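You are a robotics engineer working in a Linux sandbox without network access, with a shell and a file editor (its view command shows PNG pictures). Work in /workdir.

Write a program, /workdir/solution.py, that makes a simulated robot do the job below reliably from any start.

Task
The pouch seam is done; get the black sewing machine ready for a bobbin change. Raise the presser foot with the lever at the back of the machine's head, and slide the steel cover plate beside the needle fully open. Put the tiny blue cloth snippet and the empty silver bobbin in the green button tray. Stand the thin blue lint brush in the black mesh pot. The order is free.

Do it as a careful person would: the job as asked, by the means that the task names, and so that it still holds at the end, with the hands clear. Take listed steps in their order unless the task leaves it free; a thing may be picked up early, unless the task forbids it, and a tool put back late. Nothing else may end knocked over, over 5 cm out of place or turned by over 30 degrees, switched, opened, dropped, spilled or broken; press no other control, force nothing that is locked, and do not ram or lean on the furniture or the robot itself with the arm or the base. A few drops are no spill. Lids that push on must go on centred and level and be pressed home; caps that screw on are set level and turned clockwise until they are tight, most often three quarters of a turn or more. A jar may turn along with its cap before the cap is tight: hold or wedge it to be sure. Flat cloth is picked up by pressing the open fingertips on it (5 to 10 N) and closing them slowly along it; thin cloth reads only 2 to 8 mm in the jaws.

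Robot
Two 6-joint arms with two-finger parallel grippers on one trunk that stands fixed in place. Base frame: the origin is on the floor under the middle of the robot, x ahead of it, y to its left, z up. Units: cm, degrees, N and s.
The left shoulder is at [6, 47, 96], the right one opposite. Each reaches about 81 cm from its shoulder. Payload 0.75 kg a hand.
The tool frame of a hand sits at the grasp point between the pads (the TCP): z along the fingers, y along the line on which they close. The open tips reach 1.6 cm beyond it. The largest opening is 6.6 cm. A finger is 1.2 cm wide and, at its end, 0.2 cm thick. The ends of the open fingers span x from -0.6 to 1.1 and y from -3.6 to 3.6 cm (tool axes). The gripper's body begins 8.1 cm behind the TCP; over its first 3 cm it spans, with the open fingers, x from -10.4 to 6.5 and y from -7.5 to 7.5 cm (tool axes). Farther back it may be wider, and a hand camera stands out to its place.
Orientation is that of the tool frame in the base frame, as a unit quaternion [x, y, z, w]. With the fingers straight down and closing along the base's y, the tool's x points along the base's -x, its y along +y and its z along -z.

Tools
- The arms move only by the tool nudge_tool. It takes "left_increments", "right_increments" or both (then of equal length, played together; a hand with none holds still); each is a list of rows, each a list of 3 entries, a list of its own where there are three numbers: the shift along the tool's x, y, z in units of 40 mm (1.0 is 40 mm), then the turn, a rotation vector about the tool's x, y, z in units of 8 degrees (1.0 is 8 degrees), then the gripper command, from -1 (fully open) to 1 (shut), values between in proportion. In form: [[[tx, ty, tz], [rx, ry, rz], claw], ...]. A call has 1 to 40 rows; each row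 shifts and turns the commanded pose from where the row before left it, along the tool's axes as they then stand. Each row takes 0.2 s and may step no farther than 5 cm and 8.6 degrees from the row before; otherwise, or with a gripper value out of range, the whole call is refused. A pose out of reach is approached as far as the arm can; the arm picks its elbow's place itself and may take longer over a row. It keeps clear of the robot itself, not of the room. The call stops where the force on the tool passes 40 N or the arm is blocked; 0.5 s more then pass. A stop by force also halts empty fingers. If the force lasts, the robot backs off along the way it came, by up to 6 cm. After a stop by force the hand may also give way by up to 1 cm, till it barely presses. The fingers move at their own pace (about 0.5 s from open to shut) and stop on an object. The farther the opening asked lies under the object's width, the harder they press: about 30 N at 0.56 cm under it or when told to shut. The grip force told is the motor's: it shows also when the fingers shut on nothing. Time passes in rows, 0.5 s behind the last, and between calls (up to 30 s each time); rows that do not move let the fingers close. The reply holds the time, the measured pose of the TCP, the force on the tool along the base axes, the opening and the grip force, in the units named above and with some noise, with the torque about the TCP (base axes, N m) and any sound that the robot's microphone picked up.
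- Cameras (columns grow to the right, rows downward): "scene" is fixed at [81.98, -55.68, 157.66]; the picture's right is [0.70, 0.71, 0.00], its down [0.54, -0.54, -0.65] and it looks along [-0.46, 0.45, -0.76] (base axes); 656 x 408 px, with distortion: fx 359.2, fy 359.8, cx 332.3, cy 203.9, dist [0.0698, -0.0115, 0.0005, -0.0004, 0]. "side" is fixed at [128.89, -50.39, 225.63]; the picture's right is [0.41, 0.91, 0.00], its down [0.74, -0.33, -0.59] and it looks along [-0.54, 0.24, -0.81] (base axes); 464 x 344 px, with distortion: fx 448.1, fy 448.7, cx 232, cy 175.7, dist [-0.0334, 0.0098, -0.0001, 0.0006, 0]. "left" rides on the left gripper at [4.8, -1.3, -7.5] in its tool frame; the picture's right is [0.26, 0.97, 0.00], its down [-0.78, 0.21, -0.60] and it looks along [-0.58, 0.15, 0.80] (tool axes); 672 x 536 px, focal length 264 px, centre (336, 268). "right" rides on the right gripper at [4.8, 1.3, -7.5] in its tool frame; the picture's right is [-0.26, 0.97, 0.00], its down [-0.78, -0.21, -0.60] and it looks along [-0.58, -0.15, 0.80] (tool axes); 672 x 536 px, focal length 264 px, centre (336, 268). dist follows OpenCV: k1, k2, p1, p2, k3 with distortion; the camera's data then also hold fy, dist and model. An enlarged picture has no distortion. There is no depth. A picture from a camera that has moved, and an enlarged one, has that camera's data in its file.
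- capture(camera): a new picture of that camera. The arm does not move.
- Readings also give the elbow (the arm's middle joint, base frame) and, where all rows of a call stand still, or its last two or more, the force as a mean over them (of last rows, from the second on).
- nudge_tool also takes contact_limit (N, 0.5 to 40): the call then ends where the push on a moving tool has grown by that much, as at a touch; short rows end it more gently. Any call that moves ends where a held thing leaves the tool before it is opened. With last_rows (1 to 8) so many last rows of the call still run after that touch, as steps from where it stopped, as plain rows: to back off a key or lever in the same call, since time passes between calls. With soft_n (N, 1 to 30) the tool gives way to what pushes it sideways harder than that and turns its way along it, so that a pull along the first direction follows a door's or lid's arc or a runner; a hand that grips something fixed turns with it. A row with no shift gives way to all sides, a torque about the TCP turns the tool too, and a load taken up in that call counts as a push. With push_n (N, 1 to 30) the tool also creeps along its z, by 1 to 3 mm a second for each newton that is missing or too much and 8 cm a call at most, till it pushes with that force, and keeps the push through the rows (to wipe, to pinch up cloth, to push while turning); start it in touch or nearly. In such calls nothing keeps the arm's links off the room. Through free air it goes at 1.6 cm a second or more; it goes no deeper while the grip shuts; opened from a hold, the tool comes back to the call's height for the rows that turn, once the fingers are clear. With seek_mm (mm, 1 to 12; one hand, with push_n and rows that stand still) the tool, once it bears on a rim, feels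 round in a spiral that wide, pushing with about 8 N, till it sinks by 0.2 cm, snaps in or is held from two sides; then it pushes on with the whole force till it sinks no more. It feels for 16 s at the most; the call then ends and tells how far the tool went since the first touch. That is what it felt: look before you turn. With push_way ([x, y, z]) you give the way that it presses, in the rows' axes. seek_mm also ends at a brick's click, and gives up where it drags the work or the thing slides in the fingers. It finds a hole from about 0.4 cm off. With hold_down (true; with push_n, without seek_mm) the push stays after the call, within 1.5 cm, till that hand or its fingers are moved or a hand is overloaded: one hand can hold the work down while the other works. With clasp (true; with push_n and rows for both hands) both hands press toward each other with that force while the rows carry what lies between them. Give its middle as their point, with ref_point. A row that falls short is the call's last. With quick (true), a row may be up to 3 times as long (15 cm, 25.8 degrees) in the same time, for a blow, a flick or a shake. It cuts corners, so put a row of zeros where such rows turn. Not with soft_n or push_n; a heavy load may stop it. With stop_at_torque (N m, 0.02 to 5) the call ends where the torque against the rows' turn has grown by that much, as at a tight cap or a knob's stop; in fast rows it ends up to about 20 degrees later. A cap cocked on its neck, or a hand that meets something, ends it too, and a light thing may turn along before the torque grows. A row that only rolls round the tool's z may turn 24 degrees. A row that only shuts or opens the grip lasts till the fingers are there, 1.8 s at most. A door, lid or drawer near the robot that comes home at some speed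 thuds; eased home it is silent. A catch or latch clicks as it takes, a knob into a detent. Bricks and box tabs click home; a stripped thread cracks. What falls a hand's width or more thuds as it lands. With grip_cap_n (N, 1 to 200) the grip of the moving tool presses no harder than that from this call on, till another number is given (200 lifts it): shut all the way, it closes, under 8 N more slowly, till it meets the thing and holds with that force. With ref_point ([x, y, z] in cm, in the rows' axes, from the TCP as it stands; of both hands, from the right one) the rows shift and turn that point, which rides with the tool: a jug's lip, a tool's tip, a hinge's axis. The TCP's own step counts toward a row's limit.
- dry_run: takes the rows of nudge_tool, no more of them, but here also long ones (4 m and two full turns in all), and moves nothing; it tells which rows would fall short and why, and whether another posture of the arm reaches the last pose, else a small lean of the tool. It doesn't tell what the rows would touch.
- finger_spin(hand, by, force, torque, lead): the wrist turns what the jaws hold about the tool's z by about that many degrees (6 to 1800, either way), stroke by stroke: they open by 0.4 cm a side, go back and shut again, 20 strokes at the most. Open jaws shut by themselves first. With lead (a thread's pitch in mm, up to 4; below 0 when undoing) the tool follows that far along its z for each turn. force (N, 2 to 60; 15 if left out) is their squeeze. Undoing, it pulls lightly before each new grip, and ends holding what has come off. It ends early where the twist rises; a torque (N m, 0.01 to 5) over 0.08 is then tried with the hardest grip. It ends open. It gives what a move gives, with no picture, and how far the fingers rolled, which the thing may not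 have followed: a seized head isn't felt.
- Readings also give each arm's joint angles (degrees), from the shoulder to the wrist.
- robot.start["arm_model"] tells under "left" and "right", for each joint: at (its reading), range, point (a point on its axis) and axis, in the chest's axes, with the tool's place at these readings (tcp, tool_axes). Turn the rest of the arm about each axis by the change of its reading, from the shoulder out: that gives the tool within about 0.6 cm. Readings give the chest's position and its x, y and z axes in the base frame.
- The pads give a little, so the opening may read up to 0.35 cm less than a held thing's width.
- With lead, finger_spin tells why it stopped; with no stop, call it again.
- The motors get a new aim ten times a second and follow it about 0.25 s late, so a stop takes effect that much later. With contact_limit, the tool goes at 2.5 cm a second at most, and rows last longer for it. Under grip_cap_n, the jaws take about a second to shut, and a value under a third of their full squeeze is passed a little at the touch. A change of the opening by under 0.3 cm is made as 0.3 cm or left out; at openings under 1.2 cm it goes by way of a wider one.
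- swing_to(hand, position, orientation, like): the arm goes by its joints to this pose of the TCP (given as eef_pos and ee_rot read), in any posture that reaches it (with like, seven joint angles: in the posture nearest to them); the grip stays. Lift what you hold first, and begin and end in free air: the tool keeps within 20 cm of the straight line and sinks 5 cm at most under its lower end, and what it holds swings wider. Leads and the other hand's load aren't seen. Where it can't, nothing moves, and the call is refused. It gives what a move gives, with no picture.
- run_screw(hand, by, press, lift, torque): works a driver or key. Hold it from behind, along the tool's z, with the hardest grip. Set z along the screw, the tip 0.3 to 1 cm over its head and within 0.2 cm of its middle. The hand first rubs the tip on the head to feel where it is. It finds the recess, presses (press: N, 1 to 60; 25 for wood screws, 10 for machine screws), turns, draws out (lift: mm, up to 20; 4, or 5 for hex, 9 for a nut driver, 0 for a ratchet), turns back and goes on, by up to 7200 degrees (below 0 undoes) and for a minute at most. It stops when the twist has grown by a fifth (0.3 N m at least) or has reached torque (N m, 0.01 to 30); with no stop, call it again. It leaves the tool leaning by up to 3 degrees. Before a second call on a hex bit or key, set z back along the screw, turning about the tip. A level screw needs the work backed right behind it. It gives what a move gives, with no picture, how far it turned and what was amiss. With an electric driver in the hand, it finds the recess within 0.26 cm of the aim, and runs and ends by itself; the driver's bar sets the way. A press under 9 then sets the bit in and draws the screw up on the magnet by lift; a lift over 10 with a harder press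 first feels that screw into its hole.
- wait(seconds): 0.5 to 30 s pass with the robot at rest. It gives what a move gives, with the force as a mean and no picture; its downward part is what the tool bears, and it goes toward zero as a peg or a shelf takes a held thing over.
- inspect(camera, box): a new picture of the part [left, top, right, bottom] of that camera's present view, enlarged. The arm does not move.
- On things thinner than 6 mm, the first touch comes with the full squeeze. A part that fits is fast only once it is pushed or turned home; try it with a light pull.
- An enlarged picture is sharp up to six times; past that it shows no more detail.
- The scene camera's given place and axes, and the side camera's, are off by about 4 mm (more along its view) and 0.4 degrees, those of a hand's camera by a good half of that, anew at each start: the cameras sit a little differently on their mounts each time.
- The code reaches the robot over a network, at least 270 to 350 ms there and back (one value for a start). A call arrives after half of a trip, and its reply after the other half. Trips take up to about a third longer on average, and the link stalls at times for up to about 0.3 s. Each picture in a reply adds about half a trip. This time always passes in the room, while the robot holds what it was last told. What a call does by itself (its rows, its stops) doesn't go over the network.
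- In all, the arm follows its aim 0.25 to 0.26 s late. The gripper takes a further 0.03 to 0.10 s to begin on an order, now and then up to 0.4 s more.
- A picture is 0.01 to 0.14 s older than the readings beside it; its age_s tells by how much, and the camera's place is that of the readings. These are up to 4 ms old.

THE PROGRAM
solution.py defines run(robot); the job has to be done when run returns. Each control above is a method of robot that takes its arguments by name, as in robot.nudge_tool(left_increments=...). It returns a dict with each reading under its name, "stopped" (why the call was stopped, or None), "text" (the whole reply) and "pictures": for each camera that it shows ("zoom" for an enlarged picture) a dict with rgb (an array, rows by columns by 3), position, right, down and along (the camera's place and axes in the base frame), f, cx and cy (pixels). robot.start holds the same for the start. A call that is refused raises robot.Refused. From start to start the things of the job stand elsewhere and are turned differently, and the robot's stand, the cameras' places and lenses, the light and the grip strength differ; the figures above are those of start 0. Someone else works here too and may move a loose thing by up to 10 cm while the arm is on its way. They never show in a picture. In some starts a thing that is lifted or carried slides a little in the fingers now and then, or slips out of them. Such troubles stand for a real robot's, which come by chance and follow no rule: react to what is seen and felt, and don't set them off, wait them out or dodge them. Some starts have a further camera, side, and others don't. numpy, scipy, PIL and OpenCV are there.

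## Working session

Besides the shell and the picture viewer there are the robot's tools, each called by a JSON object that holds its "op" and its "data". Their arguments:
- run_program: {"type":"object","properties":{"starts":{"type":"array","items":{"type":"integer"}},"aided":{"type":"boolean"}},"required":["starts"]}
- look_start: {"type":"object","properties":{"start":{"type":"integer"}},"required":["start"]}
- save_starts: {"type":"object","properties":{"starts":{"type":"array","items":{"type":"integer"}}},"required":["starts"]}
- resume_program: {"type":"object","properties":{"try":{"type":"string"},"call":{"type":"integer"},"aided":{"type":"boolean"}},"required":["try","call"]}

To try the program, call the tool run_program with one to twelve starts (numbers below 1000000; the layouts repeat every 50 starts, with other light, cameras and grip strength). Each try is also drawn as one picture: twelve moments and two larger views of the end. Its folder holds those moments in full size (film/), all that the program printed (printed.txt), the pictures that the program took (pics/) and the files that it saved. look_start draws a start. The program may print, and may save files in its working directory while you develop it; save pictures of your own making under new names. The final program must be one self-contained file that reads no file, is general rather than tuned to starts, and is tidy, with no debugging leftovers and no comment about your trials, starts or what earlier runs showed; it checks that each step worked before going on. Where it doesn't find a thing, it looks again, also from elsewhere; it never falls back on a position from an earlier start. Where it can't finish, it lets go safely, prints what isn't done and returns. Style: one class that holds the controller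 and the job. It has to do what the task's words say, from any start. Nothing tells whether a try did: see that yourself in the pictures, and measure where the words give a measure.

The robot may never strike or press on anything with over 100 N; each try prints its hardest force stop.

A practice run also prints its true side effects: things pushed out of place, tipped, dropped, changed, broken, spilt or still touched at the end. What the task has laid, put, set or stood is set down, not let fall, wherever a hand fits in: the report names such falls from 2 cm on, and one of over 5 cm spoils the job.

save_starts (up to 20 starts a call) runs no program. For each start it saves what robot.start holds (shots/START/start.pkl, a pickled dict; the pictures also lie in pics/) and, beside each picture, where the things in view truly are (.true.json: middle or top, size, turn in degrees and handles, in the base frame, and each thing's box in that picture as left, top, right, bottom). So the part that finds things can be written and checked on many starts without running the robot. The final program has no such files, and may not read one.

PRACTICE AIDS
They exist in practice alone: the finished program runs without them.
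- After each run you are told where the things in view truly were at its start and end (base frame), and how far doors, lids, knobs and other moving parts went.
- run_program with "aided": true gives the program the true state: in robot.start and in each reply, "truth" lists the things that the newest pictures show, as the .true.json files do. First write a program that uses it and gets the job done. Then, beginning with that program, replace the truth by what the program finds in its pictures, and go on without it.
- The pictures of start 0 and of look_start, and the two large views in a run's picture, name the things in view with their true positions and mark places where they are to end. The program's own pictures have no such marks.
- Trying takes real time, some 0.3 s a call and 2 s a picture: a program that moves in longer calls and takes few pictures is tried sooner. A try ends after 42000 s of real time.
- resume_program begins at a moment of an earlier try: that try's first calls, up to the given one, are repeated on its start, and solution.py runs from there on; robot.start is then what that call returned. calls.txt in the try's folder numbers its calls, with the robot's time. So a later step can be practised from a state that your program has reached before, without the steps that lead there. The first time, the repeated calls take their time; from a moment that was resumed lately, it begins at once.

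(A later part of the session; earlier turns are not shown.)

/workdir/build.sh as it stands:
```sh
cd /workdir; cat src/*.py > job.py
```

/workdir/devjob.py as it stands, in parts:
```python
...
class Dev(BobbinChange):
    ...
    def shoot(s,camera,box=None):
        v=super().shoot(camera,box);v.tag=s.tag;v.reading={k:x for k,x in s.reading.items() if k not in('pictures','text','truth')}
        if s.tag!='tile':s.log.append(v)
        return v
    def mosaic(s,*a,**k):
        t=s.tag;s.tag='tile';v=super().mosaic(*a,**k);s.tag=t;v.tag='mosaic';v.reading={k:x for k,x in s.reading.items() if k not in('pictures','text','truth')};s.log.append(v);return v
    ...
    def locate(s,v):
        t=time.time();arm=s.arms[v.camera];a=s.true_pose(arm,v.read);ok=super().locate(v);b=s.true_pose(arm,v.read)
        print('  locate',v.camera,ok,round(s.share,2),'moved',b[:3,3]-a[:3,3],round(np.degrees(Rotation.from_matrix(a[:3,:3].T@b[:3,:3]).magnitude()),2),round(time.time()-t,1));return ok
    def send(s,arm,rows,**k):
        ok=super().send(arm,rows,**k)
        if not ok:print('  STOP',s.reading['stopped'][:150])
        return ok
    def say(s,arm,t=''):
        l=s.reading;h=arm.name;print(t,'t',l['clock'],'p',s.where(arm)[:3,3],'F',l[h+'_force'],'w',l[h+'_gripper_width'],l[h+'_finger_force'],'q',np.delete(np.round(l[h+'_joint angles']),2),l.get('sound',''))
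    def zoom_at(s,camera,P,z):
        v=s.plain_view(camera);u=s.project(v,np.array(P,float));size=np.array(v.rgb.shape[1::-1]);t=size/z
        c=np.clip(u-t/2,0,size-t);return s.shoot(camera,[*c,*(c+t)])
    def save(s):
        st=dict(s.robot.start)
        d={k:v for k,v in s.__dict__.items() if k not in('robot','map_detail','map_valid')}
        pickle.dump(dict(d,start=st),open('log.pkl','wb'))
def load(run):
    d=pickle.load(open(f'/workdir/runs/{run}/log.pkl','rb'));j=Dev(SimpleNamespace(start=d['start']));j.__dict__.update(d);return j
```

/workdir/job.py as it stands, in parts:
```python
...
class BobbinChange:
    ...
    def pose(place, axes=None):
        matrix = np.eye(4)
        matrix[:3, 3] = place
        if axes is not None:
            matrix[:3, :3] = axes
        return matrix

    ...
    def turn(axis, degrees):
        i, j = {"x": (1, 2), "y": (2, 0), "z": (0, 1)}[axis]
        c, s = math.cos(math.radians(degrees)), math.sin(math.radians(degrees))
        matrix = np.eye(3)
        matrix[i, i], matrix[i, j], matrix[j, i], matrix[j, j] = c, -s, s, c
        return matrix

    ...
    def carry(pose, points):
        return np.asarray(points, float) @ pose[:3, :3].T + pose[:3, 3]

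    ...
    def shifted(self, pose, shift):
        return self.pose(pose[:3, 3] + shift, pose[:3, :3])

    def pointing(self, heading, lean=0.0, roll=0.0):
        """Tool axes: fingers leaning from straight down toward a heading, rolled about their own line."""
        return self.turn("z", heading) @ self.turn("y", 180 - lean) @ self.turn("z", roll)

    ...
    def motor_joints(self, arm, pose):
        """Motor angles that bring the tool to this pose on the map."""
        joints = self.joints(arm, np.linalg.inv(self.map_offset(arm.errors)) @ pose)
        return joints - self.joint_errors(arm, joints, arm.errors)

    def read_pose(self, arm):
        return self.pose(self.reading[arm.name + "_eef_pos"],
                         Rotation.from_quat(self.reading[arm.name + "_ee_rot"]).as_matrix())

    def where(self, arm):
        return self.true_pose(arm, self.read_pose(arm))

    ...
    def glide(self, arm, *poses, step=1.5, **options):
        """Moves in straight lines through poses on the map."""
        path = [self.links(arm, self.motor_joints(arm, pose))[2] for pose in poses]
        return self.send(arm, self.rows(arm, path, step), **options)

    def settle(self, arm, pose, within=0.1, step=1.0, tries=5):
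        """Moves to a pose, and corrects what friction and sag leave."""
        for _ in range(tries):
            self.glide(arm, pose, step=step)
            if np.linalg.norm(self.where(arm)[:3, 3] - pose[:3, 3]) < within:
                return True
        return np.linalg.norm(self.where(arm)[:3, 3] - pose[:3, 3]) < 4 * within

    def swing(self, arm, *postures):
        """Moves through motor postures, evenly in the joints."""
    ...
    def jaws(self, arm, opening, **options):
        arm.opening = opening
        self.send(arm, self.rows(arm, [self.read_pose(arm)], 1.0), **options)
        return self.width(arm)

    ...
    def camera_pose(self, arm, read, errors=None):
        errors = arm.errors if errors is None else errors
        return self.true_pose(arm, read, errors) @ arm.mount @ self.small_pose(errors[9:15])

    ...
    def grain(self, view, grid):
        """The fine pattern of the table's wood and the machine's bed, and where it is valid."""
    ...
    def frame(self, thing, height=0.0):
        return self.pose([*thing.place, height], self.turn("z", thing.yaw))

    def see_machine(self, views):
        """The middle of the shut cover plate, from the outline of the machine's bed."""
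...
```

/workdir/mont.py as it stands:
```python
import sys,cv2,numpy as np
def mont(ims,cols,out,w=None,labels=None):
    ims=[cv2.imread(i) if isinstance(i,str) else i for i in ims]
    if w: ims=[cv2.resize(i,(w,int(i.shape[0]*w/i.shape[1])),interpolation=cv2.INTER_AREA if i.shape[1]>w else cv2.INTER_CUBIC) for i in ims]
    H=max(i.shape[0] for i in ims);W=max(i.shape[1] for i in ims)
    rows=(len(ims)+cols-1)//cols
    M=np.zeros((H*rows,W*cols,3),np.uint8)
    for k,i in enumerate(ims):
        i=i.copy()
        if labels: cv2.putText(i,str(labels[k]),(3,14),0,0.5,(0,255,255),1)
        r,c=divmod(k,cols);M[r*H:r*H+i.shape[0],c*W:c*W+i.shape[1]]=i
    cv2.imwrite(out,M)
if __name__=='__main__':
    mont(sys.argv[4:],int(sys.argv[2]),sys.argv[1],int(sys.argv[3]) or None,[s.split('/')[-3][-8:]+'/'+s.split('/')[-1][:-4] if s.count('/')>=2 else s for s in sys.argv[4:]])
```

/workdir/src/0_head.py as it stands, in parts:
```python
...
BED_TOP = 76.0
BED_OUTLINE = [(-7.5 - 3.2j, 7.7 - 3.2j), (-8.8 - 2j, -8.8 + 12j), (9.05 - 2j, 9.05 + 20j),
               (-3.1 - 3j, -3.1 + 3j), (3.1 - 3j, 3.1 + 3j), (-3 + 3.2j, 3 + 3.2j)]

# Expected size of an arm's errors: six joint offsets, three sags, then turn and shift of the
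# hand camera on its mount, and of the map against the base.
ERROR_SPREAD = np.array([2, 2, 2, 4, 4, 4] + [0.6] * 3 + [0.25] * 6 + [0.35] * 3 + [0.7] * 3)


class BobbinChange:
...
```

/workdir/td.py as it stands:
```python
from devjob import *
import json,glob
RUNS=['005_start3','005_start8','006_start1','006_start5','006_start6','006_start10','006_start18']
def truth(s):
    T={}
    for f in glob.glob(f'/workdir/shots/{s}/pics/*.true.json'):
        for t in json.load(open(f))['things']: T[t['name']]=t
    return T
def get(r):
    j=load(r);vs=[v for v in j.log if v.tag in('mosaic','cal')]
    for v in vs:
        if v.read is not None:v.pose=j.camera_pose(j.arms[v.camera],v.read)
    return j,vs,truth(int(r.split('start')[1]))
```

View /workdir/v/a.png

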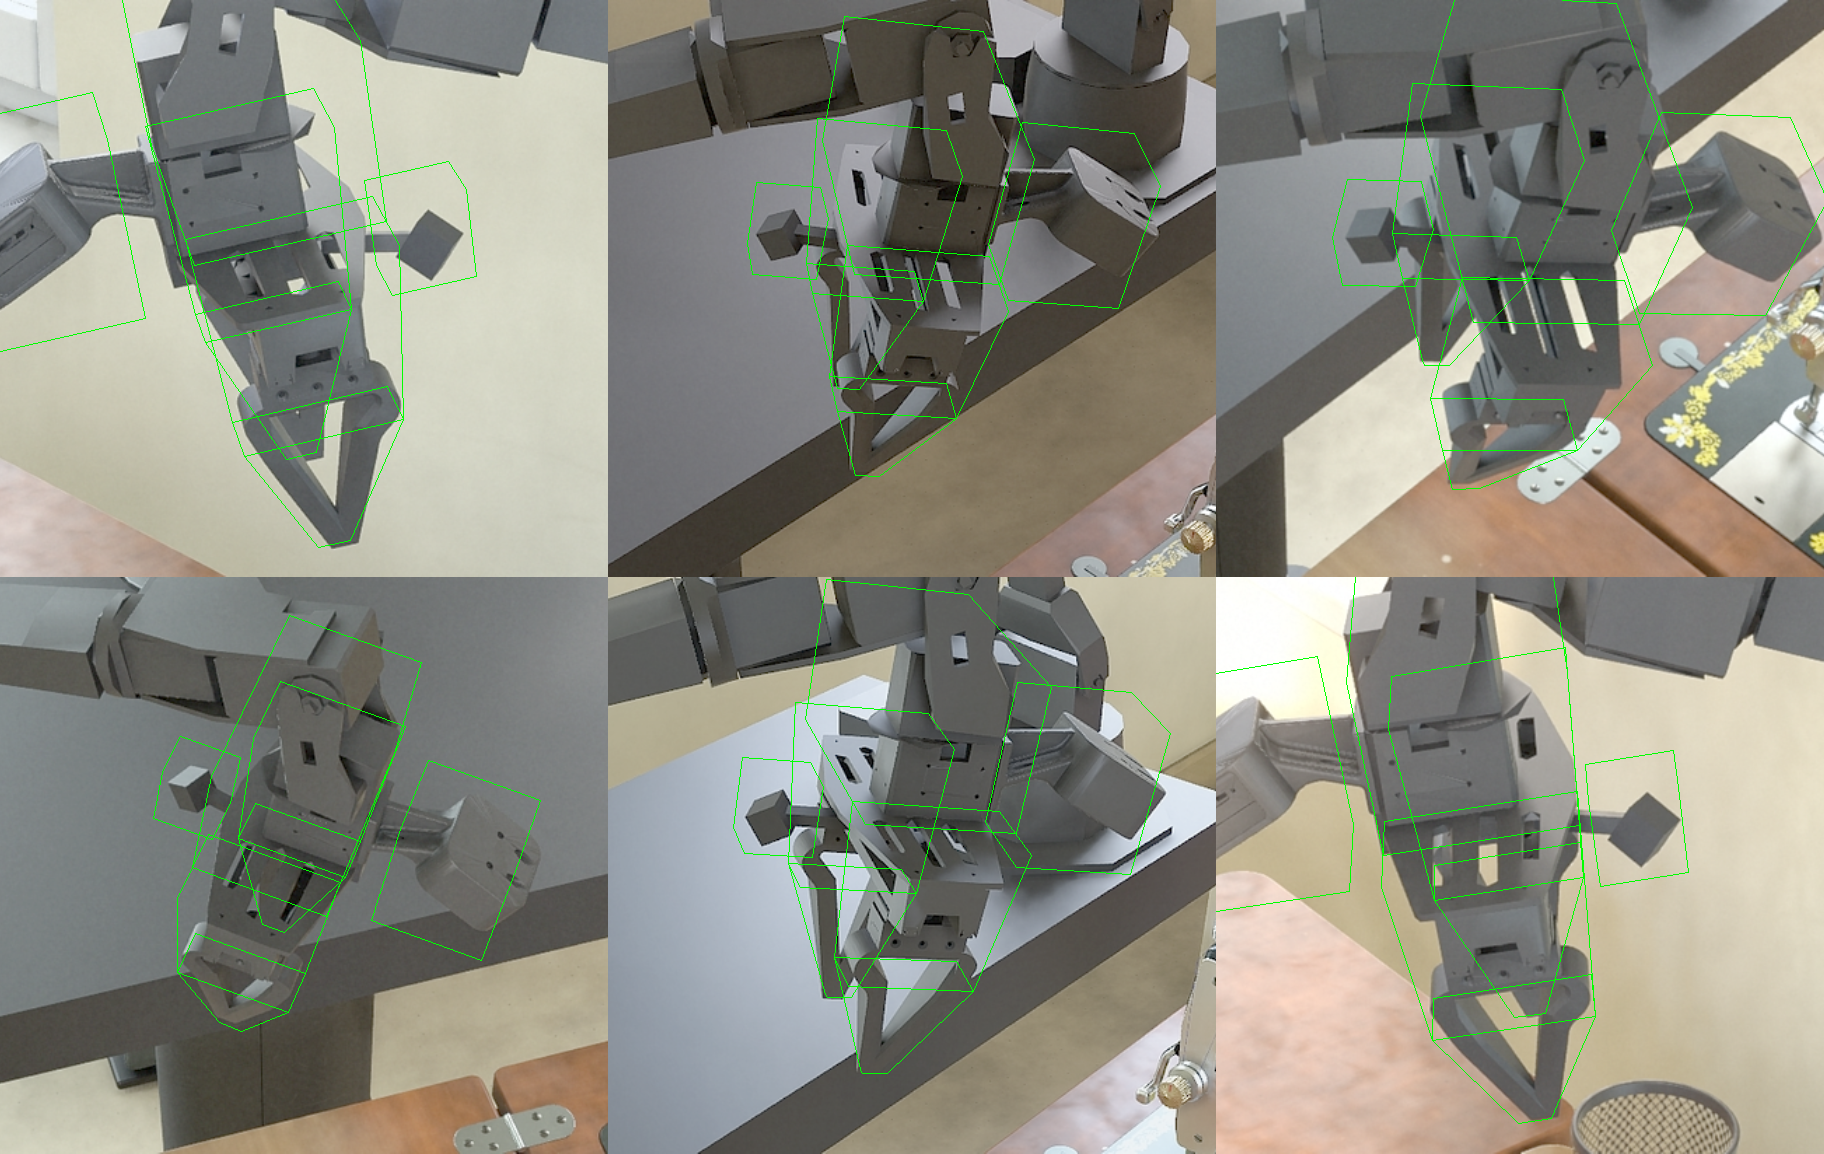

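View /workdir/v/b.png

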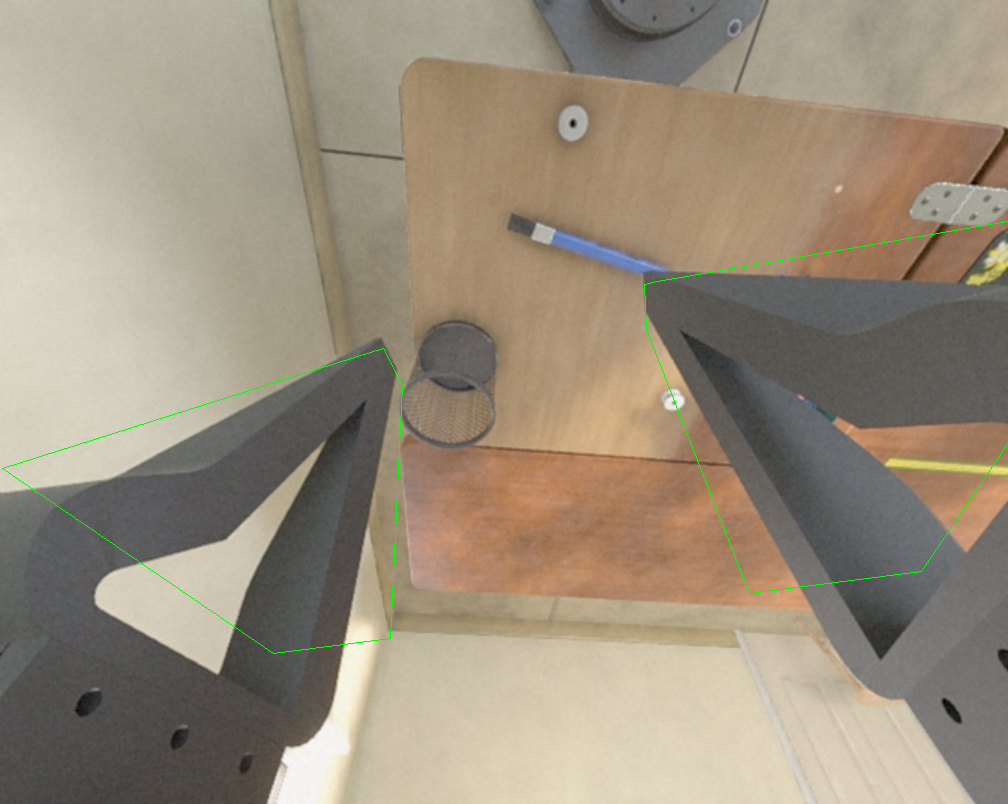

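```bash
cd /workdir; python3 - <<'E'
s=open('/workdir/src/0_head.py').read()
s=s.replace('''               (-3.1 - 3j, -3.1 + 3j), (3.1 - 3j, 3.1 + 3j), (-3 + 3.2j, 3 + 3.2j)]
''','''               (-3.1 - 3j, -3.1 + 3j), (3.1 - 3j, 3.1 + 3j), (-3 + 3.2j, 3 + 3.2j)]
LEVER_PIVOT, LEVER_PADDLE, LEVER_SWING = np.array([-3.5, 4.7, 87.2]), np.array([-5.7, 4.7, 82.6]), 80.0
PLATE_TRAVEL = 5.2

# Points of the hand in its tool frame: the middle of the fingers' ends, and of their pads.
TIP, PAD = np.array([0.25, 0.0, 1.6]), np.array([0.25, 0.0, 0.8])
''')
open('/workdir/src/0_head.py','w').write(s)
E
sh build.sh
cat > solution.py <<'E'
import sys; sys.path.insert(0,'/workdir')
from devjob import *
def run(robot):
    j=Dev(robot);L,R=j.left,j.right
    P=lambda arm,p,*o:j.motor_joints(arm,j.pose(p,j.pointing(*o)))
    j.swing(L,P(L,[22,28,112],-50),P(L,[12,72,112],76))
    j.swing(R,P(R,[24,-52,110],-15))
    v=j.mosaic('scene');j.map_detail,j.map_valid=j.grain(v,j.grid)
    j.swing(L,P(L,[22,28,112],-50))
    j.tag='cal';vs=[]
    for p,*o in [([32,8,106],-50),([32,8,106],30),([38,0,100],-50,25),([30,-2,98],0,40),([36,-2,96],-10,10),([30,22,106],-70,-5),([26,14,100],0,30)]:
        j.swing(L,P(L,p,*o));vs.append(j.shoot('left'));j.locate(vs[-1])
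    for w in vs:w.pose=j.camera_pose(L,w.read)
    m=j.see_machine([v]+vs);print(m);M=j.frame(m);j.machine=m
    def at(p,axes,off=PAD):return M@j.pose(p,axes)@j.pose(-off)
    A=j.pointing(0,55)
    grip=at(LEVER_PADDLE,A);back=grip@j.pose([0,0,-5])
    L.opening=3.0
    j.swing(L,j.motor_joints(L,j.shifted(back,[0,0,8])))
    j.tag='lever';j.locate(j.shoot('left'))
    j.settle(L,back);j.say(L,'back');j.shoot('left')
    j.settle(L,grip);j.say(L,'grip');print(grip[:3,3]);j.shoot('left')
    j.jaws(L,0);j.say(L,'shut');j.shoot('left');j.zoom_at('scene',j.carry(M,LEVER_PADDLE),6)
    arc=lambda a:at(LEVER_PIVOT+j.turn('y',a)@(LEVER_PADDLE-LEVER_PIVOT),A)
    for a in range(0,90,15):
        ok=j.glide(L,arc(a+7),arc(a+15),step=0.5)
        q=j.carry(np.linalg.inv(M)@j.where(L),PAD)-LEVER_PIVOT
        j.say(L,'arc %d now %.0f r %.2f'%(a+15,math.degrees(math.atan2(-q[0],-q[2]))-25.6,math.hypot(q[0],q[2])))
        if not ok:break
    j.shoot('left');j.zoom_at('scene',j.carry(M,LEVER_PADDLE),6)
    j.jaws(L,3);j.say(L,'open');j.shoot('left')
    j.glide(L,j.where(L)@j.pose([0,0,-5]));j.shoot('left');j.zoom_at('scene',j.carry(M,LEVER_PADDLE),6)
    # plate
    B=j.turn('x',20)@j.pointing(0,0)
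    touch=at([0,-1.5,BED_TOP],B,TIP)
    L.opening=0.0
    j.tag='plate'
    j.swing(L,j.motor_joints(L,at([-10,-9,94],j.pointing(0,20),TIP)),j.motor_joints(L,at([0,-8,84],B,TIP)))
    j.locate(j.shoot('left'))
    j.settle(L,j.shifted(touch,[0,0,1]));j.say(L,'above');j.shoot('left')
    down=(j.read_pose(L)[:3,:3].T@[0,0,-1]).tolist()
    j.send(L,[[[0,0,0],[0,0,0],1]]*8,push_n=15,push_way=down);j.say(L,'press');print(j.carry(np.linalg.inv(M)@j.where(L),TIP),j.reading['text'][:300])
    j.shoot('left')
    for k in range(3):
        j.glide(L,j.shifted(j.where(L),M[:3,:3]@[0,-2.1,0]),step=0.3,push_n=15,push_way=down);j.say(L,'drag');print(j.carry(np.linalg.inv(M)@j.where(L),TIP))
        j.shoot('left')
    j.glide(L,j.shifted(j.where(L),[0,0,3]),j.shifted(j.where(L),[0,-3,10]));j.shoot('left');j.zoom_at('scene',j.carry(M,[0,0,76]),6)
    j.save()
E
```

```text
(no output)
```

{"op": "run_program", "data": {"starts": [1]}}

```text
start 1: the program ran to its end; ended at 122 s after 72 calls; force stops 0; side effects: none; picture: runs/007_start1/film.png
truly, at the start (base frame, cm): presser foot lever middle [34.9, 20.3, 83.9], turned to -0.0 degrees (shut 0.0, open 80.0); slide plate middle [40.0, 15.6, 75.9], slid to 0.0 (shut 0.0, open 5.2); cloth snippet middle [37.2, -2.9, 76.0], its own corners [[37.8, -3.7, 75.8], [37.5, -1.6, 75.8], [36.7, -1.5, 76.0], [36.8, -4.0, 76.2]], 100% lying open; button tray middle [53.8, -1.6, 77.1], turned 140.0 degrees; empty bobbin middle [40.2, -9.1, 76.4], turned 68.0 degrees; lint brush middle [39.9, -15.8, 76.2], turned -24.0 degrees; pen pot middle [37.3, -31.5, 80.7], turned -118.0 degrees; foot pressure screw middle [38.2, 20.4, 95.6], turned to 0.0 degrees (shut -180.0, open 180.0); thread take-up lever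 middle [40.0, 18.7, 92.0], slid to -0.0 (shut -3.5, open 1.2); thread tension dial middle [38.1, 17.8, 86.1], turned to 0.0 degrees (shut -120.0, open 120.0); needle bar middle [39.6, 20.1, 86.5], slid to 0.77 (shut -0.3, open 2.9); presser foot middle [38.4, 20.0, 81.6], slid to -0.0 (shut 0.0, open 1.0); navy thread spool middle [40.0, 41.8, 96.8], turned 90.0 degrees; bobbin winder lever middle [36.9, 46.2, 95.4], turned to 0.0 degrees (shut 0.0, open 50.0); winder spindle middle [41.2, 45.8, 95.0], turned to 0.0 degrees (shut 0.0, open 360.0); pink bobbin middle [27.1, -25.0, 76.4], turned 90.0 degrees
truly, at the end (base frame, cm): presser foot lever middle [33.0, 20.3, 88.2], turned to 80.0 degrees (shut 0.0, open 80.0); slide plate middle [40.0, 10.4, 75.9], slid to 5.2 (shut 0.0, open 5.2); cloth snippet middle [37.2, -2.9, 76.0], its own corners [[37.8, -3.7, 75.8], [37.5, -1.6, 75.8], [36.7, -1.5, 76.0], [36.8, -4.0, 76.2]], 100% lying open; button tray middle [53.8, -1.6, 77.1], turned 140.0 degrees; empty bobbin middle [40.2, -9.1, 76.4], turned 68.0 degrees; lint brush middle [39.9, -15.8, 76.2], turned -24.0 degrees; pen pot middle [37.3, -31.5, 80.7], turned -118.0 degrees; button middle [49.8, -1.6, 76.4], turned 71.0 degrees; thread tension dial middle [38.1, 17.8, 86.1], turned to 0.2 degrees (shut -120.0, open 120.0); button middle [52.9, -0.3, 76.4], turned -40.0 degrees; navy bobbin middle [40.0, 16.0, 75.0], turned 90.0 degrees; needle bar middle [39.6, 20.1, 86.5], slid to 0.77 (shut -0.3, open 2.9); button middle [54.0, 2.0, 76.5], turned -151.0 degrees; presser foot middle [38.4, 20.0, 82.4], slid to 0.83 (shut 0.0, open 1.0); button middle [52.8, -3.4, 76.4], turned 34.0 degrees; button middle [54.6, -1.7, 76.4], turned -77.0 degrees
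truly, parts that move: presser foot lever turns from 0 (shut) to 80 (open) degrees: -0 at the start, -0 to 80 on the way, 80 at the end; slide plate slides from 0 (shut) to 52 (open) mm: 0 at the start, 0 to 52 on the way, 52 at the end; foot pressure screw turns from -180 (shut) to 180 (open) degrees: 0 at the start, 0 to 0 on the way, 0 at the end; thread take-up lever slides from -35 (shut) to 12 (open) mm: -0 at the start, -0 to -0 on the way, -0 at the end; thread tension dial turns from -120 (shut) to 120 (open) degrees: 0 at the start, 0 to 0.3 on the way, 0.2 at the end; needle bar slides from -3 (shut) to 29 (open) mm: 7.7 at the start, 7.7 to 7.7 on the way, 7.7 at the end; presser foot slides from 0 (shut) to 10 (open) mm: -0 at the start, -0 to 8.3 on the way, 8.3 at the end; bobbin winder lever turns from 0 (shut) to 50 (open) degrees: 0 at the start, 0 to 0 on the way, 0 at the end
  locate left True 0.74 moved [-0.19 -0.14 -0.04] 0.38 1.6
  locate left True 0.71 moved [-0.17 -0.03 -0.16] 0.35 1.4
  locate left True 0.74 moved [ 0.02 -0.05 -0.03] 0.01 1.5
  locate left True 0.67 moved [0.03 0.06 0.02] 0.02 1.0
  locate left True 0.62 moved [-0.01  0.05 -0.09] 0.06 0.9
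namespace(place=array([40. , 16.8]), yaw=0, score=np.float32(0.62703913))
  locate left True 0.5 moved [-0.03  0.09 -0.18] 0.11 0.7
back t 71.8 p [29.76 21.53 86.09] F [0.7, 2.6, 4.4] w 3.0 0.1 q [ 75.  14. 137. -83.  52. 142.] 
grip t 75.2 p [33.86 21.52 83.25] F [-4.7, 7.1, 6.4] w 3.0 0.0 q [ 67.  21. 134. -93.  49. 147.] 
[33.79 21.5  83.26]
shut t 77.0 p [33.93 21.63 83.23] F [-6.3, 5.0, 8.4] w 1.18 33.7 q [ 66.  21. 134. -93.  49. 147.] 
arc 15 now 6 r 5.09 t 79.7 p [33.31 21.63 83.53] F [13.3, -7.2, -7.3] w 1.18 32.9 q [ 68.  21. 134. -92.  50. 147.] 
arc 30 now 28 r 5.22 t 81.6 p [31.76 21.68 84.8 ] F [13.4, -5.0, -9.1] w 1.18 32.9 q [ 71.  17. 136. -87.  50. 144.] 
arc 45 now 42 r 5.32 t 83.3 p [31.09 21.64 85.81] F [14.0, -7.4, -13.9] w 1.18 33.2 q [ 72.  15. 136. -84.  50. 141.] 
arc 60 now 58 r 5.36 t 85.0 p [30.66 21.62 87.31] F [8.9, -7.2, -15.8] w 1.18 33.5 q [ 73.  12. 136. -82.  52. 137.] 
arc 75 now 72 r 5.36 t 86.6 p [30.68 21.62 88.58] F [2.5, 2.0, -14.1] w 1.18 33.1 q [ 73.   9. 136. -80.  52. 134.] 
arc 90 now 77 r 5.38 t 88.3 p [30.75 21.61 89.07] F [-1.7, -1.8, -27.2] w 1.18 32.8 q [ 72.   8. 135. -77.  52. 130.] 
open t 90.5 p [31.09 21.05 90.4 ] F [0.9, -1.7, -9.7] w 2.96 0.0 q [ 72.   7. 135. -79.  52. 130.] 
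  locate left True 0.71 moved [ 0.    0.1  -0.05] 0.18 0.9
above t 106.5 p [40.27 14.69 78.66] F [1.9, -0.5, -6.6] w 0.0 25.5 q [ 50.  48.  70. -12.  77.  52.] 
press t 109.5 p [40.87 13.52 77.61] F [-8.0, 4.6, 19.7] w 0.0 25.9 q [ 50.  50.  69. -13.  73.  53.] 
[ 0.67 -2.8  76.08] clock: 109.5
left_eef_pos: [40.84, 12.25, 77.4]
left_ee_rot: [0.015, 0.989, 0.145, 0.014]
left_force: [-8.0, 4.6, 19.7]
left_mean force: [-4.4, 4.62, 6.72]
left_wrist_torque: [0.45, 0.52, 0.05]
left_gripper_width: 0.0
left_finger_force: 25.9
left_joint angles: [49.8, 49.5, 0.0, 69.2, -12.7, 73.3, 53
drag t 112.2 p [41.06 11.21 77.61] F [-13.6, 12.9, 17.4] w 0.0 25.8 q [ 51.  53.  62. -12.  76.  54.] 
[ 0.88 -5.11 76.07]
drag t 115.0 p [41.12  9.11 77.6 ] F [-12.5, 14.9, 18.0] w 0.0 25.8 q [ 53.  57.  55. -12.  80.  54.] 
[ 0.94 -7.22 76.06]
drag t 117.8 p [41.62  7.66 77.41] F [-14.3, 21.6, 19.2] w 0.0 25.7 q [ 53.  62.  45. -12.  86.  54.] 
[ 1.43 -8.65 75.87]
```

```bash
cd /workdir; python3 - <<'E'
from td import *
from mont import mont
j=load('007_start1')
vs=[v for v in j.log if v.tag in('lever','plate')]
mont([v.rgb[...,::-1] for v in vs],5,'v/a.png',400,labels=list(range(len(vs))))
E
```

```text
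(no output)
```

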